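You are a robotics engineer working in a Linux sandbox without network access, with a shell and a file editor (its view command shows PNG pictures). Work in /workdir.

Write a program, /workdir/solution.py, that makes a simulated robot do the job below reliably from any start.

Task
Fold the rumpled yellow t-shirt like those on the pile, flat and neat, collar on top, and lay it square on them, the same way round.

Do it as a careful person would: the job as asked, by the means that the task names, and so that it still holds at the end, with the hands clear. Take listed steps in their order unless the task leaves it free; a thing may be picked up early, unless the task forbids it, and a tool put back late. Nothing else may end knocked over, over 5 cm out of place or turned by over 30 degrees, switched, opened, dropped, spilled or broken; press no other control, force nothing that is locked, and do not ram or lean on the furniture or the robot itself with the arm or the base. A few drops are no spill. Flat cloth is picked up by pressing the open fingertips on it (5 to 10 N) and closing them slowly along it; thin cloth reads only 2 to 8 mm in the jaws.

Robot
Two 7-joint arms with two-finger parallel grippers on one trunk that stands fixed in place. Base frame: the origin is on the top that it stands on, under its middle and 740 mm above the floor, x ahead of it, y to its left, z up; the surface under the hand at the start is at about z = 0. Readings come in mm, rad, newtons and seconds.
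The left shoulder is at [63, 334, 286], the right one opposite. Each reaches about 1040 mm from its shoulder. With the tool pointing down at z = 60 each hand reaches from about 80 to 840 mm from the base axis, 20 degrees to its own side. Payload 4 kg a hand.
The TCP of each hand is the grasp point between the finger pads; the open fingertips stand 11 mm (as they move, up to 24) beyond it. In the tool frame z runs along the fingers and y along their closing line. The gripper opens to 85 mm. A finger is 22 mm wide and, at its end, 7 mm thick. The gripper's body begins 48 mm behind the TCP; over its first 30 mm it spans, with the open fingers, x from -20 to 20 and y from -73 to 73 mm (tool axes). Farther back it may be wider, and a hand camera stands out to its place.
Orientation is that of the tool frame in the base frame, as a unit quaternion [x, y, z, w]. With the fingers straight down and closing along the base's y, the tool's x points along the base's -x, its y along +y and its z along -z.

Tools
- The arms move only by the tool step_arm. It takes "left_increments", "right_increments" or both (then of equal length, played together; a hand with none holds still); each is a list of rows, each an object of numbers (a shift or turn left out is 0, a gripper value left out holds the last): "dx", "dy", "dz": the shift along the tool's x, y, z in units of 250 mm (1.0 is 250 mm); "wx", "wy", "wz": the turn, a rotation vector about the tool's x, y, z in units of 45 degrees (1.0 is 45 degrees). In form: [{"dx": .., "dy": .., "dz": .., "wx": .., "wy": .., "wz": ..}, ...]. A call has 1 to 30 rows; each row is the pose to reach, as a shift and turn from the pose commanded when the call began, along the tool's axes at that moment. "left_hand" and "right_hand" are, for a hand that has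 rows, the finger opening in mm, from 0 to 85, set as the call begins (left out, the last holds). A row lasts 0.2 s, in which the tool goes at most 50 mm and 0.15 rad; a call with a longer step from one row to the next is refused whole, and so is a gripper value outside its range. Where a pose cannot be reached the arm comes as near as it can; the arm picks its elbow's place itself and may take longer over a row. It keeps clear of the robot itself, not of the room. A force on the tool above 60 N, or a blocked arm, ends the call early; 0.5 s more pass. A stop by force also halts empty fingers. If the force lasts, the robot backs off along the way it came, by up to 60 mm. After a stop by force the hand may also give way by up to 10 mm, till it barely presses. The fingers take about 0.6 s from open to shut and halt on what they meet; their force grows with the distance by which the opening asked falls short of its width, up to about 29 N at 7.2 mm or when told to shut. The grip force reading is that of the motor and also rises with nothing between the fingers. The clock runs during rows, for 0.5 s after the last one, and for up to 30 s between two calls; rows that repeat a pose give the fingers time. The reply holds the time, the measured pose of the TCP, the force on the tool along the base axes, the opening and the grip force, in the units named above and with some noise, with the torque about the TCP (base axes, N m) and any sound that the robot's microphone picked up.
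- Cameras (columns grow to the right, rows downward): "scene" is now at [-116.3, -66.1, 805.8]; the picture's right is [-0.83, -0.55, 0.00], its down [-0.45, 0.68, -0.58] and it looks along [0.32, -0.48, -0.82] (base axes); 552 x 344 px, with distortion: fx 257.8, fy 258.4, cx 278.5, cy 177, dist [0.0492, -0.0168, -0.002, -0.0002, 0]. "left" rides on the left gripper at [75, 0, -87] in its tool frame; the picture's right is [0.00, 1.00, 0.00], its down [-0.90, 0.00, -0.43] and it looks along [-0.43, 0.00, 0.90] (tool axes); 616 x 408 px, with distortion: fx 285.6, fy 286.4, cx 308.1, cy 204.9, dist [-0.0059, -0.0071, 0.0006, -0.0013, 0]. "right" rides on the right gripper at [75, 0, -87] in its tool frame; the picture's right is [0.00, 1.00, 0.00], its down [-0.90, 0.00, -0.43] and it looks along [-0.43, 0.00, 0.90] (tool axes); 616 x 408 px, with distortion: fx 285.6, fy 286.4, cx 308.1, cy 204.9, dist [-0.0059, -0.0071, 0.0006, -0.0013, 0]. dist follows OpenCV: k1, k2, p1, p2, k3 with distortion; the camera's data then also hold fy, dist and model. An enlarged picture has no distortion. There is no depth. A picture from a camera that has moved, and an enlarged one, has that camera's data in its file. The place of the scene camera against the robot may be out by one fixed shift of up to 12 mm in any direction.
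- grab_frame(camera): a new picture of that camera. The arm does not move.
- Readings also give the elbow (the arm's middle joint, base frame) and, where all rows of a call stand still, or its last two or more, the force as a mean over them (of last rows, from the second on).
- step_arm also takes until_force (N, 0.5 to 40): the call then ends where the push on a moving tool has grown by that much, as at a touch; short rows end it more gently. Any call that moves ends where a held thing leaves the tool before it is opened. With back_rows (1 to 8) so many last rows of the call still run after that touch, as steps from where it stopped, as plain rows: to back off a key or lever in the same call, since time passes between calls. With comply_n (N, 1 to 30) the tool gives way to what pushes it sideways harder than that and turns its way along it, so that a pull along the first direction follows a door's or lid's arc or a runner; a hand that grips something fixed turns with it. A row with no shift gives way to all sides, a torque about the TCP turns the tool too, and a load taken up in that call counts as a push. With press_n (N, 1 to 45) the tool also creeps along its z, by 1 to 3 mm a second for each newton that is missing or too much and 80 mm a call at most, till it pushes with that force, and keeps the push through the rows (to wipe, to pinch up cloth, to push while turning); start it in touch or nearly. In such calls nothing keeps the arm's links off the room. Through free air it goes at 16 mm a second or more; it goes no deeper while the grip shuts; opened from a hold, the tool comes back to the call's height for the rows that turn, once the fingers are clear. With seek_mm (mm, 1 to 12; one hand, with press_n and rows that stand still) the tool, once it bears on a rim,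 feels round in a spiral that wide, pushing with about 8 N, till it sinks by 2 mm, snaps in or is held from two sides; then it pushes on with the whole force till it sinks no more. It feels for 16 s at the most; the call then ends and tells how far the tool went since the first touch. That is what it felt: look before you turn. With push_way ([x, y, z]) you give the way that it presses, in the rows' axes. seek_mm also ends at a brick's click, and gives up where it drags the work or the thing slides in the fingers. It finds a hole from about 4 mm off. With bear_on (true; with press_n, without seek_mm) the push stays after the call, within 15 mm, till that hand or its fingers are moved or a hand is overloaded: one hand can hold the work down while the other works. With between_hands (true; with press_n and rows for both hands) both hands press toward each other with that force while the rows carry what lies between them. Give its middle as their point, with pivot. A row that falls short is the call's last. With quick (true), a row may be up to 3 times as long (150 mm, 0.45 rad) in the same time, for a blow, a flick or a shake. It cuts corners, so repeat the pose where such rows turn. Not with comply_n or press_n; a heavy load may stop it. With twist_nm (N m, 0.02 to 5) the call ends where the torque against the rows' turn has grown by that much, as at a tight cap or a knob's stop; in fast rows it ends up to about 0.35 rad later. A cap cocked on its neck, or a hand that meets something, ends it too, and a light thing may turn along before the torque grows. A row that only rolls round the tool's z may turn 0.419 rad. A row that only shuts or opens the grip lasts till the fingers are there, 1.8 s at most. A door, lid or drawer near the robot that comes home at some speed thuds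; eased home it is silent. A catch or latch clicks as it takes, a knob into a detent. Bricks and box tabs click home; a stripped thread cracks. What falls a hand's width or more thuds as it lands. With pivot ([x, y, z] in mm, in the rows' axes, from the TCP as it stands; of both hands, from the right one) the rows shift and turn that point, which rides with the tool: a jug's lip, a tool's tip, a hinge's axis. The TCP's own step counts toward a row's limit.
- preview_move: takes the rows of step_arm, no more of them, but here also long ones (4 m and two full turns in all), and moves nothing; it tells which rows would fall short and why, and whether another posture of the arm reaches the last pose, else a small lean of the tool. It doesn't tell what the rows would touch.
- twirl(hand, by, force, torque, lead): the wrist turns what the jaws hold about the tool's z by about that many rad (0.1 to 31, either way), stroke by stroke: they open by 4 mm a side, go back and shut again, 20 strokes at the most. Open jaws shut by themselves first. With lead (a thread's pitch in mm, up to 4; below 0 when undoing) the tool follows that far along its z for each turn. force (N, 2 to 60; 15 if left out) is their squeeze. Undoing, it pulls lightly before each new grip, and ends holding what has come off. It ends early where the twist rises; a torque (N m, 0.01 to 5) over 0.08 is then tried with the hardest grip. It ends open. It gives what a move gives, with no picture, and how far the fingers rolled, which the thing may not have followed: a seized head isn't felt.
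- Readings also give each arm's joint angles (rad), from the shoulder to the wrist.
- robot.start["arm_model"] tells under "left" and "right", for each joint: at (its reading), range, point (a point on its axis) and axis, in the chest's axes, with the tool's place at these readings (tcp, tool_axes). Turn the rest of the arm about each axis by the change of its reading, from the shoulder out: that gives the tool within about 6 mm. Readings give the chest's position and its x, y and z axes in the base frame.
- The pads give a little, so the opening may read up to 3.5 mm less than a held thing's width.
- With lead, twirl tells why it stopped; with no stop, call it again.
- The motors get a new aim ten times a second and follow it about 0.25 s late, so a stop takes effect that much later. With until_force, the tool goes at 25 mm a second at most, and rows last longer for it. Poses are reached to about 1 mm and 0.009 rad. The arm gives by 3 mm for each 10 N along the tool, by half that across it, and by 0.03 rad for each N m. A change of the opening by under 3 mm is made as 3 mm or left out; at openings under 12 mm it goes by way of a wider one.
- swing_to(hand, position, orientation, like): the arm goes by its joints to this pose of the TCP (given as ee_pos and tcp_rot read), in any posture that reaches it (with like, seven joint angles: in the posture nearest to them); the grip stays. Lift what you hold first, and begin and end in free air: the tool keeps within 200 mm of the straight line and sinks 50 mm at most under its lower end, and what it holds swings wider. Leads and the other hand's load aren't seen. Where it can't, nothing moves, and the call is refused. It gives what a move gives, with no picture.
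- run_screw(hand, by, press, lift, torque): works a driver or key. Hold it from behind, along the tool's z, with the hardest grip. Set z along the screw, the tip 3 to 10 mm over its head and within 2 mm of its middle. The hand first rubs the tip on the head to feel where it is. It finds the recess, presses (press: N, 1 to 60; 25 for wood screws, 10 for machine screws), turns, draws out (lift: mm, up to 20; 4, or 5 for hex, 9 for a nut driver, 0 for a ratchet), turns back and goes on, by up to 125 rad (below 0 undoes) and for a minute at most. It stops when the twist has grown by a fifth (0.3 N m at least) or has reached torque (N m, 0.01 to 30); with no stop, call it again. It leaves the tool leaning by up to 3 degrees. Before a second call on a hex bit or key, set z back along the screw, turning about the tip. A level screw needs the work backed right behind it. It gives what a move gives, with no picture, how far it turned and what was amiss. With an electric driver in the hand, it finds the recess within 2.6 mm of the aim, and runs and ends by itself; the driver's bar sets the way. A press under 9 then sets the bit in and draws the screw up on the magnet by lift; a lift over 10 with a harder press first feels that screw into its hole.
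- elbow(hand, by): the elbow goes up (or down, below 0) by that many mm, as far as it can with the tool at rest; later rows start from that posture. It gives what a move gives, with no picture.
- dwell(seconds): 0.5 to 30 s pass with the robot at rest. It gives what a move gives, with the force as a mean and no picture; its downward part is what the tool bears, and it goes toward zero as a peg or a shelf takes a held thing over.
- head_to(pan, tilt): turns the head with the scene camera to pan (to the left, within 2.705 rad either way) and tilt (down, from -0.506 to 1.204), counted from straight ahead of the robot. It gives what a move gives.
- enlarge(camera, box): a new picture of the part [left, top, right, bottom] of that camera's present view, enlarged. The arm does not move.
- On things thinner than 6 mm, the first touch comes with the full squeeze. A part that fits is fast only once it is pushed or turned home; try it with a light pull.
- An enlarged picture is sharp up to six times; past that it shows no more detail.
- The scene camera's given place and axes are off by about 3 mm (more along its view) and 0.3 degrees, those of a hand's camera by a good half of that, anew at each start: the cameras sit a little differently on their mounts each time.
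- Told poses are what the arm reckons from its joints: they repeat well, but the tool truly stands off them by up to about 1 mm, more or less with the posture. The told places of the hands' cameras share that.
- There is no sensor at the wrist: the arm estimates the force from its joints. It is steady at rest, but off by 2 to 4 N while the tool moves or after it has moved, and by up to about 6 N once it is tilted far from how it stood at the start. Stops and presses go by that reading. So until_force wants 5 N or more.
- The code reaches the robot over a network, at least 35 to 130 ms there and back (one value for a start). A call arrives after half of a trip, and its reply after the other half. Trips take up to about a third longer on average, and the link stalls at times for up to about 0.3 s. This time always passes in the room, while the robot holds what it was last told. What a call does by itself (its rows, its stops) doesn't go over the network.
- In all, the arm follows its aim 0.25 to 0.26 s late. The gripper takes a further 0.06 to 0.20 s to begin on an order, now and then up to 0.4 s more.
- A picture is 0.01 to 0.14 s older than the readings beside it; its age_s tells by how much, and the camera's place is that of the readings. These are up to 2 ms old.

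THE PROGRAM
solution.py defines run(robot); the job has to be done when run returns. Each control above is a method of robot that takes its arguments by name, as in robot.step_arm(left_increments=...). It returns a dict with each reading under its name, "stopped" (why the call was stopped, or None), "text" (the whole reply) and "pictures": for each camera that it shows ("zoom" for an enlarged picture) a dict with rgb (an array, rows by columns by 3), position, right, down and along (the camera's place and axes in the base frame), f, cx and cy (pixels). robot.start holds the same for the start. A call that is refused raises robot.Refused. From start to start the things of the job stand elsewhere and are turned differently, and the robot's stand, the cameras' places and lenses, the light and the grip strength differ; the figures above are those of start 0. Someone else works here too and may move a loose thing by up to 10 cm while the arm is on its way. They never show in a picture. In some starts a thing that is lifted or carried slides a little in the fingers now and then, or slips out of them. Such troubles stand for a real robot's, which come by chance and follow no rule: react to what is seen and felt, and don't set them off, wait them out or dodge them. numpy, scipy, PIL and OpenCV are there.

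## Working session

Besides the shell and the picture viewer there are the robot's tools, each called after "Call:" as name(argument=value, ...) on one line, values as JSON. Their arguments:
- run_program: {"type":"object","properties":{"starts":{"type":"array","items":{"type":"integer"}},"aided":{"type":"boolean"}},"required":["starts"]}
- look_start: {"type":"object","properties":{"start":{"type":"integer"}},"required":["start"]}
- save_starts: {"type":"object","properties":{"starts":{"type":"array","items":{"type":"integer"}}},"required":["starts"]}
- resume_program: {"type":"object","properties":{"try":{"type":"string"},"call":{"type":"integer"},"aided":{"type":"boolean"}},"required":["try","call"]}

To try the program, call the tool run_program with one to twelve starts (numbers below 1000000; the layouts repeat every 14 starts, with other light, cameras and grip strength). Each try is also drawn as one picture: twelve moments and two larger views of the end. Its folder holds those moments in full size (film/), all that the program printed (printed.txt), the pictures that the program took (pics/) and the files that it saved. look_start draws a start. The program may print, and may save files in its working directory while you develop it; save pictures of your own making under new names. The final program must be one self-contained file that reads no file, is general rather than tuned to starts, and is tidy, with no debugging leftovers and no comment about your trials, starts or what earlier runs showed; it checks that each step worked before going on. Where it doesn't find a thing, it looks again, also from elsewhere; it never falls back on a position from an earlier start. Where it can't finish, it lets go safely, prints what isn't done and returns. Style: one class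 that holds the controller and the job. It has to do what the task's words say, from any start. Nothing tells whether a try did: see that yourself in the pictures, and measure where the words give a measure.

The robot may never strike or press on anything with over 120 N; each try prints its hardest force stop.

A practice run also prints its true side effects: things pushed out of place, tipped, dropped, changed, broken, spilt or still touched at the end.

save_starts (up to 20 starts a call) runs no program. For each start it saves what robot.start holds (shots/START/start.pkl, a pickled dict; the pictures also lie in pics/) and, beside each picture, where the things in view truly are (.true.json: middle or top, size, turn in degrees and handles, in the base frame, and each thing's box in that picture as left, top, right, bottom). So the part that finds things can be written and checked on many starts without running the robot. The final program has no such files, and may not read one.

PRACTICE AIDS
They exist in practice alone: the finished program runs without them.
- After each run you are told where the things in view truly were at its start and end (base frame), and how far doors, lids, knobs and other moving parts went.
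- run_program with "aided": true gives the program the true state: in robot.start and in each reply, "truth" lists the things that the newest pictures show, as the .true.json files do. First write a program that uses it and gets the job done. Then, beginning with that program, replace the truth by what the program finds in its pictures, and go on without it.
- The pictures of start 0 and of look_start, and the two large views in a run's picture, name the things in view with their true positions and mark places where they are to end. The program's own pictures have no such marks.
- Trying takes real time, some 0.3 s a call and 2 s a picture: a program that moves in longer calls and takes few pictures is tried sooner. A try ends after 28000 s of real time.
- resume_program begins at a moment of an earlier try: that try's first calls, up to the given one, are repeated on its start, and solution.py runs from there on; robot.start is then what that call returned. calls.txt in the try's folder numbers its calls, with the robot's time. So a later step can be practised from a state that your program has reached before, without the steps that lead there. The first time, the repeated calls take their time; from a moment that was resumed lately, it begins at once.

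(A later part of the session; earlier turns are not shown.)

```bash
cd /workdir; sed -n 330,700p dev/core.py
```

```text
                   for h in hands)

    def follow(self, poses, stride=46, opening=None):
        """Moves the hands together through these poses, stride mm a row."""
        hands = list(poses)
        ahead = np.array([poses[h] for h in hands], float)
        options = {"quick": True} if stride > 50 else {}
        setbacks = 0
        while True:
            path = np.concatenate([np.array([self.pose[h] for h in hands])[:, None], ahead], 1)
            legs = np.diff(path, axis=1)
            turn = abs(legs[..., 3]) + norm(legs[..., 4:])
            clock = np.r_[0, np.cumsum(np.maximum(norm(legs[..., :3]) / stride,
                                                  turn / (0.38 if options else 0.14)).max(0) + 1e-6)]
            times = np.linspace(0, clock[-1], int(clock[-1]) + 2)[1:31]
            rows = {h: np.c_[tuple(np.interp(times, clock, c) for c in path[k].T)] for k, h in enumerate(hands)}
            if self.step(rows, opening, **options):
                reached = times[-1]
            else:
                setbacks += 1
                if "left the tool" in self.reply["text"]:
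                    raise Trouble("the shirt slipped out of the fingers")
                if setbacks > 2 or max(norm(np.array(self.reply[h + "_ft_force"])) for h in hands) > 25:
                    raise Trouble("an arm was held up")
                reached = times[np.argmin(sum(norm(rows[h][:, :3] - self.pose[h][:3]) for h in hands))] - 0.5
            ahead = ahead[:, clock[1:] > reached + 1e-9]
            if not ahead.shape[1]:
                return

    def carry_out(self, plan, first, last, stride=46, opening=None):
        """Follows a plan from one point of its tracks to another."""
        span = slice(plan.marks[first] + 1, plan.marks[last] + 1)
        self.follow({h: poses[span] for h, poses in plan.poses.items()}, stride, opening)

    def stay(self, hands, rows=1, opening=None, **options):
        self.step({h: [self.pose[h]] * rows for h in hands}, opening, **options)

    def swing(self, hand, pose):
        self.command("swing_to", hand=hand, position=pose[:3].tolist(), orientation=rotation(pose).as_quat().tolist(),
                     like=self.posture(hand, pose[None])[2][0].tolist())
        self.pose[hand] = pose.copy()
        if self.reply["stopped"] or norm(self.reply[hand + "_ee_pos"] - pose[:3]) > 25:
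            del self.pose[hand]
            self.read_poses([hand])
            raise Trouble(f"the {hand} arm was held up")

    def perch_pose(self, hand, azimuth):
        return np.array([*(self.shoulder[hand][:2] + 190 * unit(azimuth)), PERCH_Z, azimuth + np.pi, *(0.35 * unit(azimuth))])

    def park(self, hand, outward=PARKED):
        pose = self.perch_pose(hand, SIDE[hand] * outward)
        if abs(pose - self.pose[hand]).max() > 1:
            self.swing(hand, pose)

    def withdraw(self):
        """Takes both hands up to their perches from wherever they are."""
        tracks = {}
        for h in HANDS:
            track = self.way_up(h, self.here(h))
            tracks[h] = [self.here(h), *([track[-1]] * 3 if self.pose[h][2] > 480 else track)]
        self.carry_out(self.plan(tracks, holding=True), 0, -1)

    def holds(self, hand):
        return 0.6 < self.reply[hand + "_width"] < 18

    def approach(self, plan, opening, wary):
        """Goes down to the first point of a visit; if wary, feeling for anything in the way."""
        hands = list(plan.poses)
        if len(hands) == 1:
            self.park(OTHER[hands[0]])
        for h in hands:
            self.swing(h, plan.poses[h][0])
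        self.carry_out(plan, 0, 1, 110, opening)
        self.carry_out(plan, 1, 2)
        if not wary:
            self.carry_out(plan, 2, 3, 35)
            return
        low = {h: plan.poses[h][plan.marks[3]] for h in hands}
        self.follow({h: [0.7 * self.pose[h] + 0.3 * low[h]] for h in hands}, 20)
        self.step({h: np.linspace(self.pose[h], low[h], 9)[1:] for h in hands}, until_force=9)
        if max(self.pose[h][2] - low[h][2] for h in hands) > 11:
            spot = min(low.values(), key=lambda pose: sample(self.room, pose))[:2]
            self.room = np.minimum(self.room, np.float32(norm(self.cells - spot)))
            raise Trouble("something is in the way of the fingers")

    def pinch(self, plan, opening):
        """Gathers the cloth at the first point of a visit."""
        hands = list(plan.poses)
        self.approach(plan, opening, min(sample(self.room, poses[plan.marks[3]]) for poses in plan.poses.values()) < 55)
        self.stay(hands, 3, press_n=7)
        for _ in range(5):
            before = {h: self.reply[h + "_width"] for h in hands}
            self.stay(hands, 2, opening=0, press_n=7)
            if all(self.reply[h + "_gripper_force"] > 14 or self.reply[h + "_width"] < 9
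                   or before[h] - self.reply[h + "_width"] < 0.5 for h in hands):
                break
        if min(self.reply[h + "_gripper_force"] for h in hands) < 14:
            self.step({h: [self.pose[h] + [0, 0, 5, 0, 0, 0]] * 3 for h in hands})
        if not all(self.holds(h) for h in hands):
            raise Trouble("a pinch did not catch the cloth")

    def release(self, plan, opening=26):
        """Lets go at the end of a plan's tracks and returns to the perches."""
        self.released = np.array([self.pose[h][:2] for h in plan.poses])
        self.stay(plan.poses, 2, opening)
        self.carry_out(plan, -4, -3, 35)
        self.carry_out(plan, -3, -1, 110)

    def let_go(self):
        """Puts down whatever is held, opens both hands and withdraws them."""
        self.read_poses(HANDS)
        hands = [h for h in HANDS if self.holds(h) and self.pose[h][2] > 130]
        if hands:
            low = {h: [self.here(h), [*self.here(h)[:2], 125, self.here(h)[3]]] for h in hands}
            plan = self.plan(low, holding=True)
            if plan.cost < FEASIBLE:
                with suppress(Trouble):
                    self.carry_out(plan, 0, 1)
        self.stay(HANDS, 2, np.clip(max(self.reply[h + "_width"] for h in HANDS), 40, 85))
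        try:
            self.withdraw()
        except Trouble:
            for h in sorted(HANDS, key=lambda h: -self.pose[h][2]):
                self.park(h)

    # -------------------------------------------------------------------- seeing

    def picture(self, camera):
        return self.robot.grab_frame(camera=camera)["pictures"][camera]

    def overhead(self, picture, height):
        """The picture as a map of the level plane at this height, and the cells that it covers."""
        rays = (np.dstack([self.cells, np.full(GRID[::-1], height)]) - picture["position"]) @ np.array(
            [picture["right"], picture["down"], picture["along"]]).T
        x, y = (rays[..., k] / np.maximum(rays[..., 2], 1) for k in (0, 1))
        k1, k2, p1, p2, k3 = picture.get("dist", [0] * 5)
        r2 = np.minimum(x * x + y * y, 2.5)
        gain = 1 + r2 * (k1 + r2 * (k2 + r2 * k3))
        column = picture["f"] * (x * gain + 2 * p1 * x * y + p2 * (r2 + 2 * x * x)) + picture["cx"]
        row = picture.get("fy", picture["f"]) * (y * gain + p1 * (r2 + 2 * y * y) + 2 * p2 * x * y) + picture["cy"]
        rgb = np.asarray(picture["rgb"], np.float32)
        seen = (rays[..., 2] > 1) & (column > 0) & (column < rgb.shape[1] - 1) & (row > 0) & (row < rgb.shape[0] - 1)
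        view = cv2.remap(rgb, column.astype(np.float32), row.astype(np.float32), cv2.INTER_LINEAR)
        return view * seen[..., None], seen

    def yellow_things(self, picture, height, without=None):
        """The large patches of yellow cloth in a picture, largest first."""
        view, seen = self.overhead(picture, height)
        red, green, blue = cv2.split(np.log(cv2.GaussianBlur(view, (0, 0), 0.7) + 12))
        yellowness = (green - blue - 0.5 * (red - green) + 0.25 * (green - 5)) * (red > green + 0.04)
        level = cv2.erode(cv2.GaussianBlur(yellowness, (0, 0), 3), disc(20)).max()
        if level < 0.58:
            return []
        yellow = (yellowness > max(0.5, level - 0.25)) & (cv2.erode(seen.astype(np.uint8), disc(4)) > 0)
        if without is not None:
            yellow &= ~without
        yellow = cv2.morphologyEx(yellow.astype(np.uint8), cv2.MORPH_OPEN, disc(3))
        if not yellow.any():
            return []
        hue = 2 * green - red - blue
        ink = hue < np.median(hue[yellow > 0]) - 0.45
        rim = cv2.dilate(yellow, disc(8))
        inside, outside = (cv2.GaussianBlur(view * part[..., None], (0, 0), 6)
                           / (cv2.GaussianBlur(part, (0, 0), 6)[..., None] + 1e-6)
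                           for part in (np.float32(yellow), np.float32(1 - rim)))
        contrast = inside - outside
        rim &= (((view - (inside + outside) / 2) * contrast).sum(-1) > 0) & (norm(contrast) > 60) & (yellowness > level - 0.6)
        cloth = cv2.morphologyEx(cv2.morphologyEx(yellow | rim, cv2.MORPH_OPEN, disc(3)), cv2.MORPH_CLOSE, disc(10))
        things = []
        for contour in cv2.findContours(cloth, cv2.RETR_EXTERNAL, cv2.CHAIN_APPROX_NONE)[0]:
            if cv2.contourArea(contour) * CELL ** 2 > 12000:
                mask = cv2.drawContours(np.zeros_like(cloth), [contour], 0, 1, -1)
                outline = ORIGIN + CELL * contour[:, 0]
                printed = self.cells[(cv2.erode(mask, disc(10)) > 0) & ink]
                box = cv2.minAreaRect(outline.astype(np.float32))
                things.append(SimpleNamespace(
                    mask=mask, outline=outline, area=mask.sum() * CELL ** 2, box=box, view=view,
                    middle=np.array(cv2.minEnclosingCircle(outline.astype(np.float32))[0]),
                    squareness=mask.sum() * CELL ** 2 / np.prod(box[1]), ink=len(printed) * CELL ** 2,
                    emblem=printed.mean(0) if len(printed) > 40 else None))
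        return sorted(things, key=lambda thing: -thing.area)

    def look_at(self, point, height, back):
        """A picture of a point from the nearer hand's camera, with the hand this high and this far back."""
        hand = self.nearer_hand(point)
        azimuth, distance = self.azimuth(hand, point), norm(point - self.shoulder[hand][:2])
        radius = max(distance - back, 240)
        aim = 0.25 + np.arctan2(distance - radius - 30, height + 110)
        poses = np.array([[*(self.shoulder[hand][:2] + radius * unit(azimuth)), height, azimuth + np.pi, *(lean * unit(azimuth))]
                          for lean in np.linspace(aim, aim + 0.35, 8)])
        pose, perch = poses[np.argmin(self.posture(hand, poses)[1])], self.perch_pose(hand, azimuth)
        self.park(OTHER[hand])
        self.swing(hand, perch)
        self.follow({hand: [pose]}, 110, 85)
        self.stay([hand])
        picture = self.picture(hand)
        self.follow({hand: [perch]}, 110)
        return picture

    def sweep(self):
        """Pictures of the table from the head, with both arms turned out of the way."""
        for h in HANDS:
            self.park(h, 1.2)
        for pan, tilt in ((0, 1.05), (0.7, 1.0), (-0.7, 1.0), (0, 0.7), (1.4, 1.0), (-1.4, 1.0)):
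            self.command("head_to", pan=pan, tilt=tilt)
            yield self.picture("scene")

    def map_table(self, picture, shirt):
        """Maps the bare table: the smooth stretch of the picture on which the shirt lies."""
        view, seen = self.overhead(picture, 0)
        coarse, fine = (np.log(cv2.medianBlur(view.astype(np.uint8), size) + np.float32(45)) for size in (11, 5))
        coarse = cv2.GaussianBlur(coarse, (0, 0), 1.5)
        slope = np.hypot(cv2.Sobel(coarse, -1, 1, 0), cv2.Sobel(coarse, -1, 0, 1)).max(-1) / (8 * CELL)
        bare = ((slope < 0.012) & ((fine - coarse).max(-1) < 0.14) & seen).astype(np.uint8)
        for thing in self.yellow_things(picture, 0, self.pile_cells(60)):
            bare |= cv2.dilate(thing.mask, disc(34))
        bases = np.min([norm(self.cells - self.shoulder[h][:2]) for h in HANDS], 0)
        bare[(bases < 170) | ((abs(self.cells[..., 1]) < 80) & (self.cells[..., 0] < 150))] = 1
        count, labels, stats, _ = cv2.connectedComponentsWithStats(1 - bare)
        bare[np.isin(labels, np.flatnonzero(stats[:, cv2.CC_STAT_AREA] * CELL ** 2 < 250))] = 1
        labels = cv2.connectedComponents(cv2.morphologyEx(bare, cv2.MORPH_OPEN, disc(45)))[1]
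        bare = labels == np.bincount(labels[(shirt.mask > 0) & (labels > 0)], minlength=2).argmax()
        self.lanes = depth_map(bare | self.pile_cells(35))
        self.map_pile()

    def map_pile(self):
        self.room = np.minimum(self.lanes, depth_map(~self.pile_cells(20)))
        bases = np.array([norm(self.cells - self.shoulder[h][:2]) for h in HANDS])
        self.floor_cost = np.float32(
            excess(25 - self.room) + 0.4 * excess(190 - bases.min(0)) + 0.1 * excess(bases.max(0) - 760)
            + 3 * excess(80 - norm(self.cells)) + excess(40 - self.cells[..., 0]))

    def pile_cells(self, margin):
        local = to_frame(self.pile.frame, self.cells)
        return (abs(local) < self.pile.size / 2 + margin).all(-1)

    @staticmethod
    def packet_frame(thing, toward):
        """Middle, collar direction and size of a folded shirt whose collar points about that way."""
        middle, size, angle = thing.box
        quarter = int(round(wrap(toward - np.radians(angle)) / (np.pi / 2)))
        return (np.array([*middle, wrap(np.radians(angle) + quarter * np.pi / 2)]),
                np.array(size if quarter % 2 else size[::-1]) + CELL / 2)

    def survey(self):
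        pictures, piles, heaps = [], [], []
        for picture in self.sweep():
            pictures.append(picture)
            for thing in self.yellow_things(picture, 30):
                if norm(thing.middle) < 1150:
                    (piles if thing.squareness > 0.84 and thing.ink > 600 else heaps).append((picture, thing))
            if piles:
                pile = max(piles, key=lambda found: found[1].area)[1]
                heaps = [found for found in heaps if norm(found[1].middle - pile.middle) > 120]
                if heaps:
                    break
        else:
            raise Trouble("the shirt or the pile was not found")
        self.measure_pile(pile.middle)
        shirt = max(heaps, key=lambda found: found[1].area)[1]
        self.shirt_at = shirt.middle
        self.map_table(pictures[0], shirt)

    def view_pile(self, near, top, without=None, back=130):
        for height in (400, 480):
            picture = self.look_at(near, max(height, back), back)
            for thing in self.yellow_things(picture, top, without):
                if thing.emblem is not None and thing.squareness > 0.75 and norm(thing.middle - near) < 250:
                    return picture, thing
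        raise Trouble("the pile is not where it should be")

    def measure_pile(self, near):
        """Measures the pile from above; two views of its print give its height."""
        top = 30
        (picture, pile), (other, aslant) = self.view_pile(near, top), self.view_pile(near, top, back=480)
        eyes = np.array([picture["position"], other["position"]])
        parallax = np.subtract(*((eyes[:, :2] - [pile.emblem, aslant.emblem]) / (eyes[:, 2:] - top)))
        top = float(np.clip(top + (aslant.emblem - pile.emblem) @ parallax / (parallax @ parallax), 15, 150))
        pile = min(self.yellow_things(picture, top), key=lambda thing: norm(thing.middle - pile.middle))
        frame, size = self.packet_frame(pile, bearing(np.array(pile.box[0]) - pile.emblem))
        self.pile = SimpleNamespace(frame=frame, size=size + 4, top=top, ink=pile.ink, emblem=to_frame(frame, pile.emblem))

    def locate_pile(self, without=None):
        pile = self.view_pile(self.pile.frame[:2], self.pile.top + 14 * self.laden, without)[1]
        frame, size = self.packet_frame(pile, self.pile.frame[2])
        if abs(size - self.pile.size).max() > 40:
            raise Trouble("the pile is not square")
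        self.pile.frame = frame
        self.map_pile()
        return size

    def find_shirt(self, height=5, view_from=PERCH_Z):
        """Looks where the shirt should be, and else for it with the head."""
        for attempt in range(4):
            things = self.yellow_things(self.look_at(self.shirt_at, view_from, view_from / 3), height, self.pile_cells(22))
            if things:
                offset, self.shirt_at = norm(things[0].middle - self.shirt_at), things[0].middle
                if offset < 70 or attempt > 1:
                    things[0].depth = depth_map(things[0].mask)
                    return things[0]
            else:
                for picture in self.sweep():
                    things = self.yellow_things(picture, 25, self.pile_cells(45))
                    if things:
                        self.shirt_at = things[0].middle
                        break
        raise Trouble("the shirt was not found")

    @staticmethod
    def tips(shirt):
        """The corners that stand out of the shirt's outline: place, direction and fill, sharpest first."""
        weights = disc(36).astype(np.float32)
        fill = sample(cv2.filter2D(shirt.mask.astype(np.float32), -1, weights / weights.sum()), shirt.outline)
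        hull = cv2.convexHull(shirt.outline.astype(np.float32))
        found = []
        for i in np.argsort(fill):
            point = shirt.outline[i]
            if (fill[i] < 0.43 and all(norm(point - tip.point) > 50 for tip in found)
                    and cv2.pointPolygonTest(hull, tuple(map(float, point)), True) < 15):
                ring = unit(np.arange(36) * np.pi / 18)
                inward = (ring * sample(shirt.mask, point + 28 * ring)[:, None]).sum(0)
                found.append(SimpleNamespace(point=point, line=bearing(-inward), fill=fill[i]))
        return found

    @staticmethod
    def pattern(left=1000, right=1000):
        """Outline of the flat shirt, cut off where its sides are folded in."""
        half = np.array(HALF_SHIRT, float)
        corners = np.r_[half, half[-2::-1] * [-1, 1], half[:1]]
        run = np.r_[0, np.cumsum(norm(np.diff(corners, axis=0)))]
        points = np.c_[tuple(np.interp(np.arange(0, run[-1], 12), run, c) for c in corners.T)]
        points[:, 0] = np.clip(points[:, 0], -right, left)
        return points

    def fit(self, shirt, pattern, guess=None):
        """The frame in which the pattern best matches the shirt, and how far its points lie off."""
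        def misfit(place):
            return np.log1p((sample(shirt.depth, to_table(place / [1, 1, 200], pattern)) / 8) ** 2).mean()

        centre, along = self.cells[shirt.mask > 0].mean(0), 218
        starts = [np.array([*(centre - along * unit(a)), 200 * a]) for a in np.arange(36) * np.pi / 18]
        starts = sorted(starts, key=misfit)[:5] if guess is None else [guess * [1, 1, 200]]
        best = min((minimize(misfit, start, method="Nelder-Mead",
                             options={"initial_simplex": start + 15 * np.r_[np.zeros((1, 3)), np.eye(3)],
                                      "xatol": 0.3, "fatol": 1e-3}) for start in starts), key=lambda r: r.fun)
        frame = best.x / [1, 1, 200]
        frame[2] = wrap(frame[2])
        return frame, sample(shirt.depth, to_table(frame, pattern))

    # ------------------------------------------------------------------ spreading

    @staticmethod
    def pair_tracks(starts, stations):
        """Tracks of two hands that go from their starts through stations (x, y, z, angle, span).

        x, y is the middle between the hands and angle the direction from the right to the left one.
        """
        gap = np.subtract(starts["left"], starts["right"])[:2]
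        first = np.pi / 2 + wrap(bearing(gap) - np.pi / 2)
        last = np.array([*np.add(starts["left"], starts["right"])[:3] / 2, first, norm(gap)])
        tracks = {h: [starts[h]] for h in HANDS}
        for station in np.array(stations, float):
            for share in np.linspace(0, 1, int(abs(station[3] - last[3]) / 0.5) + 2)[1:]:
                x, y, z, angle, span = last + share * (station - last)
                for h in HANDS:
                    tracks[h].append((*([x, y] + SIDE[h] * span / 2 * unit(angle)), z, starts[h][3] + angle - first))
            last = station
        return tracks

    @staticmethod
    def slope(end, heading, length):
```

```bash
cd /workdir; sed -n 700,1030p dev/core.py
```

```text
    def slope(end, heading, length):
        """Points down which a hanging shirt is lowered, so that it comes to lie behind the end."""
        points = [(length + 40, length + 55), (length + 10, length - 10), (length - 50, length - 40), (20, 50), (0, 32)]
        return [(*(end - back * unit(heading)), z) for back, z in points]

    def strain(self, hand, points):
        """Rough cost of bringing a hand to these points."""
        own, other = (norm(points - self.shoulder[h][:2]) for h in (hand, OTHER[hand]))
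        return (0.5 * excess(240 - own) + 0.1 * excess(own - 680) + 0.3 * excess(290 - other)
                + excess(170 - norm(points)))

    def lay_places(self, width, length, ways):
        """The best few places (cost, end, heading) for laying a cloth of this size on the bare table.

        For each heading, ways tells where the hands are from the middle of the end.
        """
        ends = self.cells[::12, ::12][self.floor_cost[::12, ::12] < 5]
        patch = np.array(list(itertools.product(np.linspace(-width / 2, width / 2, 13), np.linspace(-length, 30, 13))))
        places = []
        for heading, hands in ways.items():
            points = ends[:, None] + to_table(np.array([0, 0, heading]), patch)
            floor = np.minimum(sample(self.floor_cost, points), 200)
            intrusion = excess(22 - sample(self.room, points).min(1)) + excess(65 - norm(points).min(1))
            costs = 4 * floor.mean(1) + 3 * intrusion + 2 * (norm(points.mean(1) - self.work_middle) / 100) ** 2
            costs += sum(2 * excess(65 - sample(self.room, ends + offset)) for offset in hands.values())
            ranks = costs + sum(self.strain(h, ends + offset) + 0.3 * self.strain(h, ends + offset - length * unit(heading))
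                                for h, offset in hands.items())
            for _ in range(3):
                best = np.argmin(ranks)
                places.append((ranks[best], costs[best], ends[best], heading))
                ranks = ranks + 1e4 * (norm(ends - ends[best]) < 50)
        return [place[1:] for place in sorted(places, key=lambda place: place[0])[:16]]

    def plan_lay(self, tracks):
        return self.plan({h: [*track, *self.way_up(h, track[-1])] for h, track in tracks.items()}, holding=True)

    def choose_tip(self, shirt, tips):
        """A grip on a sharp corner of the shirt that is in easy reach."""
        grips = [(self.tip_grip(tip), tip.fill) for tip in tips]
        inner = self.cells[shirt.depth > min(12, shirt.depth.max() - 1)]
        grips += [((*point, TOUCH_Z, bearing(point - shirt.middle)), 1) for point in self.random.choice(inner, 3)]
        return min(grips, key=lambda grip: self.choose_hand(grip[0])[0] + 60 * grip[1] + 12 * self.random.random())[0]

    def choose_hand(self, grip):
        return min((self.plan_visit({h: [grip]}, leave=False).cost, h) for h in HANDS)

    def draw_out(self, grip):
        """Lifts the shirt with one hand and lays it down stretched out behind that hand."""
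        hand, best = self.choose_hand(grip)[1], None
        for cost, end, heading in self.lay_places(200, 500, {a: {hand: 0} for a in np.arange(16) * np.pi / 8}):
            line = grip[3] + wrap(self.azimuth(hand, end) - self.azimuth(hand, grip))
            plan = self.plan_visit({hand: [grip, (*grip[:2], grip[2] + 200, grip[3]),
                                           *((*point, line) for point in self.slope(end, heading, 490))]})
            if best is None or plan.cost + cost < best[0]:
                best = plan.cost + cost, plan, end - 230 * unit(heading)
        _, plan, middle = best
        if plan.cost > 4 * FEASIBLE:
            raise Trouble("the shirt is out of reach")
        self.pinch(plan, 40)
        self.carry_out(plan, 3, -4)
        self.shirt_at = middle
        self.release(plan, 40)

    @staticmethod
    def tip_grip(tip):
        return (*(tip.point - 19 * unit(tip.line)), TOUCH_Z, tip.line)

    def work_stations(self, span):
        """Stations through which the hem is led to lay the shirt on the working place."""
        points = self.slope(to_table(self.work, (0, 14)), self.work[2] + np.pi, LENGTH)
        return [(*point, self.work[2] + np.pi / 2, span) for point in points]

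    def plan_lift(self, left, right, slack=4, to_work=False):
        """Plans to pinch the shirt at two places and to hang it from them over the middle of the table.

        With to_work, the plan allows for laying it on the working place afterwards.
        """
        gap = np.subtract(left, right)[:2]
        angle, span = np.pi / 2 + wrap(bearing(gap) - np.pi / 2), norm(gap) - slack
        if abs(angle - np.pi / 2) > 2.0:
            return SimpleNamespace(cost=np.inf)
        stations = [(*np.add(left, right)[:2] / 2, 70, angle, span), (*self.work_middle, 490, np.pi / 2, span)]
        starts = {"left": left, "right": right}
        plan = self.plan_visit(self.pair_tracks(starts, stations + self.work_stations(span) * to_work), leave=False)
        plan.marks = plan.marks[:3 + len(self.pair_tracks(starts, stations)["left"])]
        return plan

    def lift(self, plan, opening, stretch):
        """Hangs the shirt from both hands, with stretch just short of taut; returns their distance."""
        self.pinch(plan, opening)
        self.carry_out(plan, 3, -1)
        if stretch:
            gap = (self.pose["left"] - self.pose["right"])[:2]
            way = {h: SIDE[h] * np.r_[gap / norm(gap), 0, 0, 0, 0] for h in HANDS}
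            room = np.clip((540 - norm(gap)) / 2, 5, 145)
            self.step({h: [self.pose[h] + way[h] * d for d in np.linspace(0, room, int(room / 5) + 2)[1:]] for h in HANDS},
                      until_force=5.5)
            self.step({h: [self.pose[h] - stretch * way[h]] for h in HANDS})
        if not all(self.holds(h) for h in HANDS):
            raise Trouble("the shirt slipped out of the fingers")
        return norm((self.pose["left"] - self.pose["right"])[:2])

    def lay_down(self, span, length, ways=ANY_WAY, hem_at=None):
        """Lays the hanging shirt on the best free place, if possible in one of the ways (hands' angle, heading).

        With hem_at (0 at the hands, 1 at the far end), the hem's corners are to be in easy reach next.
        """
        starts, best = {h: self.here(h) for h in HANDS}, None
        angles = {heading: angle for angle, heading in ways}
        hands = {heading: {h: SIDE[h] * span / 2 * unit(angle) for h in HANDS} for angle, heading in ways}
        for cost, end, heading in self.lay_places(max(span + 30, 420), length, hands):
            plan = self.plan_lay(self.pair_tracks(
                starts, [(*p, angles[heading], span) for p in self.slope(end, heading, length)]))
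            cost += plan.cost
            if hem_at is not None and (best is None or cost < best[0]):
                frame = np.array([*(end - hem_at * length * unit(heading)), heading + np.pi * (1 - hem_at)])
                corners = to_table(frame, [(HALF_BODY, 0), (-HALF_BODY, 0)])
                cost += min(self.plan_lift(*self.hem_grips(*corners), to_work=True).cost, 1.5 * FEASIBLE)
            if best is None or cost < best[0]:
                best = cost, plan, end - 0.45 * length * unit(heading)
        if best[1].cost > 2 * FEASIBLE and ways is not ANY_WAY:
            self.lay_down(span, length)
        else:
            self.finish_lay(*best[1:])

    def finish_lay(self, plan, middle):
        if plan.cost > 2 * FEASIBLE:
            raise Trouble("there is no room to lay the shirt down")
        self.carry_out(plan, 0, -4)
        self.shirt_at = middle
        self.release(plan, 40)

    def find_hem(self, shirt, tips):
        """The two tips that look most like the hem's corners, left one first, and how well they do."""
        inner = np.array(list(itertools.product(np.linspace(-0.44, 0.44, 9), np.linspace(20, 200, 7))))
        outer = np.r_[[(u, -30) for u in np.linspace(-0.5, 0.5, 9)],
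                      [(u, v) for u in (-0.62, 0.62) for v in np.linspace(10, 170, 6)]]
        best = 0, None
        for left, right in itertools.permutations(tips, 2):
            span = norm(left.point - right.point)
            if 250 < span < 345:
                frame = np.array([*(left.point + right.point) / 2, bearing(left.point - right.point) - np.pi / 2])
                covered, spilled = (sample(shirt.mask, to_table(frame, part * [span, 1])).mean() for part in (inner, outer))
                score = covered - spilled - abs(span - 2 * HALF_BODY + 6) / 400
                if score > best[0]:
                    best = score, (left.point, right.point)
        return best

    def find_shoulders(self, shirt, tips):
        """The frame of a shirt whose sleeves and shoulders lie spread out, or None."""
        pattern = self.pattern()
        chest = np.array(list(itertools.product(np.linspace(-130, 130, 7), np.linspace(270, 370, 4))))
        best = 9.5, None
        for left, right in itertools.permutations(tips, 2):
            if 380 < norm(left.point - right.point) < 530:
                angle = bearing(left.point - right.point) - np.pi / 2
                guess = np.array([*((left.point + right.point) / 2 - 310 * unit(angle)), angle])
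                frame, off = self.fit(shirt, pattern[pattern[:, 1] > 300], guess)
                misfit = np.percentile(abs(off), 80) + 100 * (1 - sample(shirt.mask, to_table(frame, chest)).mean())
                if misfit < best[0]:
                    best = misfit, frame
        return best[1]

    def overlap(self, shirt, frame):
        """The share of their joint area that the shirt has in common with the flat pattern in this frame."""
        corners = np.int32(np.round((to_table(frame, self.pattern()) - ORIGIN) / CELL))
        flat = cv2.fillPoly(np.zeros_like(shirt.mask), [corners], 1)
        return (flat & shirt.mask).sum() / (flat | shirt.mask).sum()

    def hem_corners(self, local):
        return np.array([self.extreme(local, (side, -1.2)) for side in (1, -1)])

    def flaws(self, shirt, frame):
        """The frame of the opened shirt, and by how many mm its parts fall short of lying flat."""
        pattern = self.pattern()
        sides = pattern[(abs(pattern[:, 0]) == HALF_BODY) & (pattern[:, 1] > 65) & (pattern[:, 1] < 215)]
        top = pattern[(abs(pattern[:, 0]) < 125) & (pattern[:, 1] > 300)]
        frame, off = self.fit(shirt, np.r_[sides, top], frame)
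        local = to_frame(frame, shirt.outline)
        hem = local[(local[:, 1] < 150) & (abs(local[:, 0]) < 135), 1]
        upper = local[local[:, 1] > 215, 0]
        corners = -sample(shirt.depth, to_table(frame, [(HALF_BODY, 0), (-HALF_BODY, 0)]))
        return frame, SimpleNamespace(sides=abs(off[:len(sides)]).max(), top=abs(off[len(sides):]).max(),
                                      hem=max(np.percentile(hem, 80) if len(hem) else 150, corners.max() - 10),
                                      sleeves=240 - min(upper.max(initial=0), -upper.min(initial=0)))

    @staticmethod
    def hem_grips(left, right):
        frame = np.array([*right, bearing(left - right) - np.pi / 2])
        return [(*to_table(frame, (u, 9)), TOUCH_Z, frame[2] + np.pi) for u in (norm(left - right) - 10, 10)]

    @staticmethod
    def shoulder_grips(shirt, frame):
        local = to_frame(frame, shirt.outline)
        points = [local[np.argmin(abs(local[:, 0] - s * 140) - 0.3 * local[:, 1])] - (s * 5, 12) for s in (1, -1)]
        return [(*to_table(frame, p), TOUCH_Z, frame[2] + s * 0.45) for s, p in zip((1, -1), points)]

    def lay_face_down(self, grips, by_hem, face_up, stretch):
        """Lifts the opened shirt by its hem or shoulders, left grip first, and lays it face down.

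        Where the arms would cross, it is laid sideways for the next lift. Returns the name of
        the move, or None if the grips are out of reach.
        """
        wanted, slack = grips[::-1] if face_up else grips, 5 if by_hem else 8
        plan = self.plan_lift(*wanted, slack)
        direct = plan.cost < 0.6 * FEASIBLE
        if not direct:
            other = self.plan_lift(*wanted[::-1], slack)
            direct = plan.cost < other.cost
            plan = plan if direct else other
        if plan.cost > FEASIBLE:
            return None
        if direct and by_hem:
            onward = self.plan_lift(*wanted, slack, to_work=True)
            plan = onward if onward.cost < plan.cost + 2 * FEASIBLE else plan
        span = self.lift(plan, 32, 10 * stretch)
        if direct and by_hem:
            plan = self.plan_lay(self.pair_tracks({h: self.here(h) for h in HANDS}, self.work_stations(span)))
            if span < 350 and plan.cost < 2 * FEASIBLE:
                self.finish_lay(plan, to_table(self.work, (0, 220)))
                return HEM_TO_WORK
        angles = np.linspace(0.1, np.pi - 0.1, 11) if direct else np.array([-0.25, 0, 0.15, np.pi - 0.15, np.pi, np.pi + 0.25])
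        headings = angles + np.pi / 2 * (1 if direct == by_hem else -1)
        self.lay_down(span, LENGTH if by_hem else 390, list(zip(angles, headings)), 0 if by_hem else 1)
        return HEM if by_hem else SHOULDERS

    def smooth(self, shirt, frame, flaws, moves):
        """Lifts the opened shirt by the end that lies better, so that the other end falls straight."""
        recent = [{HEM: True, HEM_TO_WORK: True, SHOULDERS: False}.get(move) for move in moves[-2:]]
        by_hem = flaws.hem < 22 or flaws.top > (30 if recent[-1:] == [True] else 13)
        if recent == [by_hem] * 2 and moves[-1] != HEM or moves[-3:] == [HEM] * 3:
            by_hem = not by_hem
        if len(list(itertools.takewhile(MISHAP.__eq__, reversed(moves)))) % 2:
            by_hem = not by_hem
        corners = to_table(frame, self.hem_corners(to_frame(frame, shirt.outline)))
        for end in (by_hem, not by_hem):
            grips = self.hem_grips(*corners) if end else self.shoulder_grips(shirt, frame)
            stretch = norm(corners[0] - corners[1]) < 300 if end else flaws.top > 15
            move = self.lay_face_down(grips, end, shirt.ink > 1500, stretch)
            if move:
                return move
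        return None

    def open_up(self, shirt, moves):
        """Lifts the rumpled shirt by its shoulders or hem if they show, else by two tips or by one."""
        tips, last = self.tips(shirt), moves[-1] if moves else MISHAP
        face_up, move, held = shirt.ink > 1500, None, self.released
        if last not in (MISHAP, SHOULDERS):
            frame = self.find_shoulders(shirt, tips)
            if frame is not None:
                move = self.lay_face_down(self.shoulder_grips(shirt, frame), False, face_up, False)
        if last in (HEM, HEM_TO_WORK):
            # The hem was held away from its seams: the next hold is at the other end.
            across = unit(bearing(held[0] - held[1]) + np.pi / 2)
            tips = [tip for tip in tips if abs((tip.point - held[0]) @ across) > 200] or tips
        elif last != MISHAP and not move:
            likeness, hem = self.find_hem(shirt, tips)
            if likeness > 0.76:
                move = self.lay_face_down(self.hem_grips(*hem), True, face_up, norm(hem[0] - hem[1]) < 300)
        if move:
            return move
        if last != MISHAP and moves[-3:] != [PAIR] * 3:
            plan = self.choose_pair(tips, held if last in (PAIR, SHOULDERS) else None)
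            if plan:
                span = self.lift(plan, 38, 6)
                self.lay_down(span, 330 if span > 430 else 420)
                return PAIR
        self.draw_out(self.choose_tip(shirt, tips))
        return TIP

    def spread_out(self):
        """Lifts and lays the shirt until it lies flat, face down, on the working place."""
        moves = []
        for _ in range(LIFTS):
            shirt = self.find_shirt()
            frame, move = self.fit(shirt, self.pattern())[0], None
            try:
                if self.overlap(shirt, frame) > 0.76 and moves[-4:] != [MISHAP] * 4:
                    frame, flaws = self.flaws(shirt, frame)
                    slack = 2 * (moves.count(HEM_TO_WORK) - 1)
                    if (moves[-1:] == [HEM_TO_WORK] and shirt.ink < 300 and max(flaws.sides, flaws.top) < 12 + slack
                            and flaws.hem < 18 + 3 * slack and flaws.sleeves < 58 + 2 * slack
                            and abs(wrap(frame[2] - self.work[2])) < 0.4):
                        return shirt, frame
                    move = self.smooth(shirt, frame, flaws, moves)
                moves.append(move or self.open_up(shirt, moves))
            except Trouble as trouble:
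                print(f"Trying again: {trouble}.")
                self.let_go()
                moves.append(MISHAP)
        raise Trouble("the shirt would not lie flat")

    def choose_pair(self, tips, held):
        """Plans the next lift of a shirt whose hem does not show: by its ends, or else by a fresh tip."""
        pairs = []
        for a, b in itertools.combinations(tips, 2):
            span = norm(a.point - b.point)
            if held is None:
                merit = span / 4 if span > 200 else -np.inf
            else:
                across = unit(bearing(held[0] - held[1]) + np.pi / 2)
                old, fresh = sorted((a, b), key=lambda tip: abs((tip.point - held[0]) @ across))
                merit = abs((fresh.point - held[0]) @ across) / 4 - abs(span - 340) / 12 if span > 220 else -np.inf
                merit += 25 * (norm(held - old.point).min() < 60)
            if merit > -np.inf:
                pairs.append((merit - 80 * (a.fill + b.fill) + 8 * self.random.random(), a, b))
        plans = [(merit, self.plan_lift(*map(self.tip_grip, order))) for merit, a, b in sorted(pairs, key=lambda pair: -pair[0])[:4]
                 for order in ((a, b), (b, a))]
        plans = [(plan.cost / 4 - merit, plan) for merit, plan in plans if plan.cost < FEASIBLE]
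        return min(plans, key=lambda option: option[0])[1] if plans else None

    # -------------------------------------------------------------------- folding

    def plan_either_way(self, tracks, tilt=0.0):
        """Plans a visit of two tracks, giving each to the hand that suits it."""
        return min((self.plan_visit(dict(zip(HANDS, order)), tilt) for order in (tracks, tracks[::-1])),
                   key=lambda plan: plan.cost)

    @staticmethod
    def side_tracks(frame, side, grips, edges):
        """Arcs that carry the grips (u, v) over, so that the folded side's edge runs through edges (u)."""
        tracks = []
        for (u, v), edge in zip(grips, edges):
            crease = edge - side * 5
            arm = abs(u - crease)
            arc = [(arm, TOUCH_Z), (0.8 * arm, 26 + 0.45 * arm), (0.1 * arm, 26 + 0.8 * arm),
                   (-0.6 * arm, 34 + 0.45 * arm), (8 - arm, 35)]
            tracks.append([(*to_table(frame, (crease + side * out, v)), z, frame[2] + side * np.pi / 2) for out, z in arc])
        return tracks

    def half_tracks(self, frame, grips, top):
```

```bash
cd /workdir; sed -n 1030,1350p dev/core.py
```

```text
    def half_tracks(self, frame, grips, top):
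        """Tracks that carry the hem's corners (u, v) up the back, leaving the pile's length below top (v)."""
        crease = top - self.pile.size[1] - 12
        tracks = []
        for u, v in grips:
            arm = crease - v
            arc = [(v, TOUCH_Z), (crease - 10, TOUCH_Z + 0.9 * arm), (crease + arm - 25, 80), (crease + arm, 48)]
            tracks.append([(*to_table(frame, (u, along)), z, frame[2] + np.pi) for along, z in arc])
        return tracks

    def choose_work_place(self):
        """Picks where the shirt is spread out: on bare table, with every fold in easy reach."""
        blurred = cv2.GaussianBlur(np.minimum(self.floor_cost, 60), (0, 0), 65)
        self.work_middle = self.cells.reshape(-1, 2)[np.argmin(blurred)]
        grips = [(s * u, v) for s in (1, -1) for u, v in ((142, 18), (175, 345))]
        hems = self.cells[::8, ::8][self.floor_cost[::8, ::8] < 5]
        places = []
        for angle in np.linspace(-1.5, 1.5, 13):
            pinches = hems[:, None] + to_table(np.array([0, 0, angle]), grips)
            costs = self.site_costs(hems, angle) + (8 * excess(55 - sample(self.room, pinches))
                                                    + excess(165 - norm(pinches))).sum(1)
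            for _ in range(3):
                best = np.argmin(costs)
                places.append((costs[best], np.array([*hems[best], angle])))
                costs = costs + 1e4 * (norm(hems - hems[best]) < 35)
        least = np.inf
        frames = [frame for _, frame in sorted(places, key=lambda place: place[0])[:18]]
        for _ in range(5):
            before = least
            for frame in frames:
                cost = self.site_costs(frame[None, :2], frame[2])[0]
                for step_cost in self.work_costs(frame):
                    cost += step_cost
                    if cost > least:
                        break
                else:
                    least, self.work = cost, frame
            if before - least < 8:
                return
            frames = self.work + np.r_[np.eye(3), -np.eye(3), [[1, 0, -1], [-1, 0, 1]]] * [14, 24, 0.06]

    def site_costs(self, hems, angle):
        """Costs of spreading the shirt out with its hem's middle at these places."""
        points = hems[:, None] + to_table(np.array([0, 0, angle]), self.pattern())
        return (25 * np.minimum(sample(self.floor_cost, points), 200).mean(1) + 4 * abs(angle)
                + 2.5 * (norm(points.mean(1) - self.work_middle) / 100) ** 2
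                + 12 * abs(wrap(angle + np.pi - self.pile.frame[2])))

    def work_costs(self, frame):
        """Costs of the folds and of the last lay, for a shirt in this frame."""
        half = self.pile.size[0] / 2
        yield self.plan_visit({h: [(*p, frame[2] + s * np.pi / 2) for p in self.slope(
            to_table(frame, (s * 135, 14)), frame[2] + np.pi, LENGTH)[::-1]] for h, s in SIDE.items()}).cost
        yield self.plan_either_way(self.half_tracks(frame, [(half - 16, 14), (16 - half, 14)], LENGTH), 0.1).cost
        for s in (1, -1):
            yield self.plan_side(frame, s, (s * 142, 18), [(s * 222, 318), (s * 175, 345)], [s * half] * 2).cost

    def plan_side(self, frame, side, hem, sleeves, edges):
        """Plans a side fold; the sleeve is gripped as far out as the reach allows."""
        best = None
        for sleeve in sleeves:
            loss = 0.6 * abs(sleeve[0] - sleeves[0][0])
            if best is None or loss < best.cost:
                plan = self.plan_either_way(self.side_tracks(frame, side, [hem, sleeve], edges))
                plan.cost += loss
                best = plan if best is None or plan.cost < best.cost else best
        return best

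    @staticmethod
    def extreme(local, way):
        """The point of an outline that lies farthest that way."""
        if not len(local):
            raise Trouble("the shirt has lost its shape")
        reach = local @ way / norm(np.asarray(way, float))
        return local[reach > reach.max() - 2].mean(0)

    @staticmethod
    def edge(local, side, low, high):
        """Where the outline runs on one side (u), between two values of v."""
        band = local[(local[:, 1] > low) & (local[:, 1] < high) & (side * local[:, 0] > 0), 0]
        if not len(band):
            raise Trouble("the shirt has lost its shape")
        return np.median(band)

    def fold(self, plan, opening, what):
        if plan.cost > 2 * FEASIBLE:
            raise Trouble(f"{what} is out of reach")
        self.pinch(plan, opening)
        self.carry_out(plan, 3, -4, 32)
        self.release(plan)

    def fold_sides(self, shirt, frame):
        """Folds both sides, with their sleeves, onto the back; returns the strip and its frame."""
        half = self.pile.size[0] / 2
        for side in (1, -1):
            local = to_frame(frame, shirt.outline)
            hem = self.extreme(local, (side, -1.2)) + [-side * 15, 17]
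            tip = self.extreme(local[abs(local[:, 1] - 320) < 25], (side, 0.3)) - [side * 17, 5]
            sleeves = [tip] + [local[np.argmin(abs(local[:, 0] - side * u) - 0.3 * local[:, 1])] - (0, 18)
                               for u in np.arange(side * tip[0] - 25, 160, -22)]
            edges = [side * half] * 2
            if side < 0:
                edges = [(self.edge(local, 1, *band) - 3 * half) / 2 for band in ((30, 100), (280, 360))]
            # A sleeve that lies tucked under comes out on top, pointing outward: it is folded farther in.
            edges[1] -= side * np.clip((190 - side * tip[0]) / 4, 0, 7)
            self.fold(self.plan_side(frame, side, hem, sleeves, edges), 26, "the side")
            pattern = self.pattern(half, half if side < 0 else 1000)
            self.shirt_at = to_table(frame, pattern).mean(0)
            shirt = self.find_shirt(8)
            frame = self.fit(shirt, pattern[abs(pattern[:, 0]) <= HALF_BODY], frame)[0]
            if (side * to_frame(frame, shirt.outline)[:, 0]).max() > half + 30:
                raise Trouble("a side fold did not hold")
        return shirt, frame

    def fold_in_half(self, strip, frame):
        """Folds the hem up over the back; returns the packet, still face down, and its frame."""
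        local = to_frame(frame, strip.outline)
        hem = np.median(local[(local[:, 1] < 60) & (abs(local[:, 0]) < 80), 1])
        grips = [(self.edge(local, side, hem + 15, hem + 70) - side * 17, hem + 14) for side in (1, -1)]
        self.fold(self.plan_either_way(self.half_tracks(frame, grips, local[:, 1].max()), 0.1), 38, "the hem")
        self.shirt_at = to_table(frame, (0, LENGTH - self.pile.size[1] / 2))
        return self.check_packet(frame[2])

    def check_packet(self, toward):
        packet = self.find_shirt(16, 400)
        frame, size = self.packet_frame(packet, toward)
        if abs(size - self.pile.size).max() > 25 + 4 * self.failures or packet.squareness < 0.895 - 0.015 * self.failures:
            raise Trouble("the folded shirt is not neat")
        return packet, frame

    # ------------------------------------------------------------------- stacking

    def plan_push(self, frame, goal, laden):
        """Plans to slide the pile from one frame to another, with the open fingers against one side.

        Beside a laden pile the hand stays upright, so that it keeps off the shirt on top.
        """
        shift = to_frame(frame, goal[:2])
        axis = np.argmax(abs(shift))
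        side = -np.sign(shift[axis]) * np.eye(2)[axis]
        track = [(*to_table(at, side * (self.pile.size / 2 + gap)), PUSH_Z, goal[2] + axis * np.pi / 2, 0, 0 if laden else np.nan)
                 for at, gap in ((frame, 40), (goal, 11), (goal, 36))]
        return self.plan_visit({self.nearer_hand(np.add(track[0], track[1])[:2] / 2): track}, tall=-100)

    def push(self, goal):
        plan = self.plan_push(self.pile.frame, goal, self.laden)
        if plan.cost > 2 * FEASIBLE:
            raise Trouble("the side of the pile is out of reach")
        self.approach(plan, 85, True)
        self.carry_out(plan, 3, 4, 22)
        self.pile.frame = goal
        self.map_pile()
        self.carry_out(plan, 4, 6, 35)
        self.carry_out(plan, 6, -1, 110)

    def slide(self, goal, without=None):
        """Pushes the pile until it is seen near the goal."""
        for _ in range(4):
            if norm(self.pile.frame[:2] - goal[:2]) < 28:
                return
            try:
                self.push(goal)
            except Trouble as trouble:
                print(f"Trying again: {trouble}.")
                self.let_go()
            # A shirt that lies badly on the pile may hide its outline.
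            with suppress(*[Trouble] * self.laden):
                self.locate_pile(without)
        if norm(self.pile.frame[:2] - goal[:2]) > 42:
            raise Trouble("the pile would not slide")

    def return_pile(self):
        while self.way_back:
            self.slide(self.way_back[-1])
            self.way_back.pop()

    def fold_end_grips(self, packet, frame):
        local, grips = to_frame(frame, packet.outline), {}
        for h, side in SIDE.items():
            u = self.edge(local, side, local[:, 1].min() + 20, local[:, 1].min() + 70) - side * 16
            grips[h] = (*to_table(frame, (u, local[abs(local[:, 0] - u) < 10, 1].min() + 17)), TOUCH_Z, frame[2] + np.pi)
        return grips

    def plan_turn_over(self, grips, pile):
        """Plans to hang the packet from its folded end and to lay it face up on a pile in this frame."""
        gap, grasp = np.subtract(*grips.values())[:2], np.add(*grips.values())[:2] / 2
        angle, span = np.pi / 2 + wrap(bearing(gap) - np.pi / 2), norm(gap)
        stations = [(*(grasp + out * unit(angle - np.pi / 2)), z, angle, span) for out, z in ((15, 80), (125, 290))]
        stations += [(*to_table(pile, (0, out - self.pile.size[1] / 2)), self.pile.top + z,
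                      np.pi / 2 + wrap(pile[2] - np.pi), span)
                     for out, z in ((317, 300), (287, 250), (247, 222), (113, 115), (59, 71))]
        # Both hands lean alike, so that the packet hangs square between them.
        tracks = {h: [*track[:-4], *((*point, -lean) for point, lean in zip(track[-4:], (0.25, 0.25, 0.38, 0.48)))]
                  for h, track in self.pair_tracks(grips, stations).items()}
        return self.plan_visit(tracks, 0.12, tall=2 * LOW)

    def choose_route(self, packet, grips):
        """Frames through which the pile is slid, in one or two legs, to where both hands reach it."""
        home, size = self.pile.frame, self.pile.size
        rim = np.array(list(itertools.product(np.linspace(-0.5, 0.5, 5), repeat=2))) * size
        free = np.minimum(self.lanes, -packet.depth - 25)

        def leg(start, way, lengths):
            cost = 0
            for length in lengths:
                frame = start + [*length * unit(way), 0]
                room = sample(free, to_table(frame, rim)).min()
                if room < -15:
                    return
                cost = max(cost, 2 * excess(15 - room))
                yield frame, cost + length / 60

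        routes = []
        for way in home[2] + np.arange(4) * np.pi / 2:
            for corner, cost in leg(home, way, range(40, 500, 20)):
                routes.append((cost, [home, corner]))
                for side in (1, -1):
                    routes += [(cost + more + 8, [home, corner, berth])
                               for berth, more in leg(corner, way + side * np.pi / 2, range(60, 360, 30))]
        guesses = [cost + max(norm(to_table(route[-1], (0, -size[1] / 2)) - self.shoulder[h][:2]) for h in HANDS) / 8
                   for cost, route in routes]
        least, best = np.inf, None
        for i in np.argsort(guesses)[:200]:
            cost, route = routes[i]
            for start, goal in zip(route, route[1:]):
                cost += (self.plan_push(start, goal, False).cost + self.plan_push(goal, start, True).cost) / 3
            if cost < least:
                cost += self.plan_turn_over(grips, route[-1]).cost
            if cost < least:
                least, best = cost, route
        if least > 3 * FEASIBLE:
            raise Trouble("the pile cannot be brought within reach of both hands")
        return best

    def turn_over(self, packet, frame):
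        plan = self.plan_turn_over(self.fold_end_grips(packet, frame), self.pile.frame)
        if plan.cost > 3 * FEASIBLE:
            raise Trouble("the pile is out of reach")
        self.pinch(plan, 44)
        self.laden = True
        self.carry_out(plan, 3, -5, 32)
        if not all(self.holds(h) for h in HANDS):
            raise Trouble("the shirt slipped out of the fingers")
        self.carry_out(plan, -5, -4, 22)
        self.release(plan)

    def stack(self, packet, frame):
        """Slides the pile to where both hands reach it and turns the packet over onto it."""
        without = packet.depth > -18
        self.locate_pile(without)
        route = self.choose_route(packet, self.fold_end_grips(packet, frame))
        for start, goal in zip(route, route[1:]):
            self.way_back.append(start)
            self.slide(goal, without)
        for retry in (False, True):
            try:
                return self.turn_over(*(self.check_packet(frame[2]) if retry else (packet, frame)))
            except Trouble:
                if retry or self.laden:
                    raise
                self.let_go()

    def misfit(self):
        """By how many mm the shirt on the pile stands out over the pile's outline."""
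        stack = self.view_pile(self.pile.frame[:2], self.pile.top + 14)[1]
        if stack.ink < 0.8 * self.pile.ink or abs(to_frame(self.pile.frame, stack.emblem) - self.pile.emblem).max() > 32:
            raise Trouble("the print of the shirt does not lie like those on the pile")
        return (abs(to_frame(self.pile.frame, stack.outline)) - self.pile.size / 2).max()

    def clear_pile(self):
        """Takes the shirt off the pile, unless enough of it lies on the table to be taken there."""
        things = self.yellow_things(self.look_at(self.pile.frame[:2], PERCH_Z, 180), 5, self.pile_cells(45))
        if things:
            self.shirt_at = things[0].middle
        else:
            self.draw_out((*to_table(self.pile.frame, (0, self.pile.size[1] / 4)), TOUCH_Z + self.pile.top + 10,
                           self.pile.frame[2]))
        self.laden = False

    # ------------------------------------------------------------------- the job

    def attempt(self):
        if self.laden:
            self.clear_pile()
        self.stack(*self.fold_in_half(*self.fold_sides(*self.spread_out())))
        misfit = self.misfit()
        self.return_pile()
        if max(misfit, (self.locate_pile() - self.pile.size).max() - 10) > 19 + 2 * self.failures:
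            raise Trouble("the shirt does not lie square on the pile")

    def do_job(self):
        try:
            self.withdraw()
            self.survey()
            self.choose_work_place()
            while self.failures < ATTEMPTS:
                try:
                    self.attempt()
                    print("The shirt lies folded on the pile.")
                    return
                except Trouble as trouble:
                    self.failures += 1
                    print(f"Attempt {self.failures} failed: {trouble}.")
                    self.let_go()
                    self.return_pile()
            print("Not done: the shirt does not lie neatly folded on the pile.")
        except Trouble as trouble:
            print(f"Not done: {trouble}." + " The pile is not back in its place." * bool(self.way_back))
            with suppress(Trouble):
                self.let_go()


def run(robot):
    ShirtFolder(robot).do_job()
```

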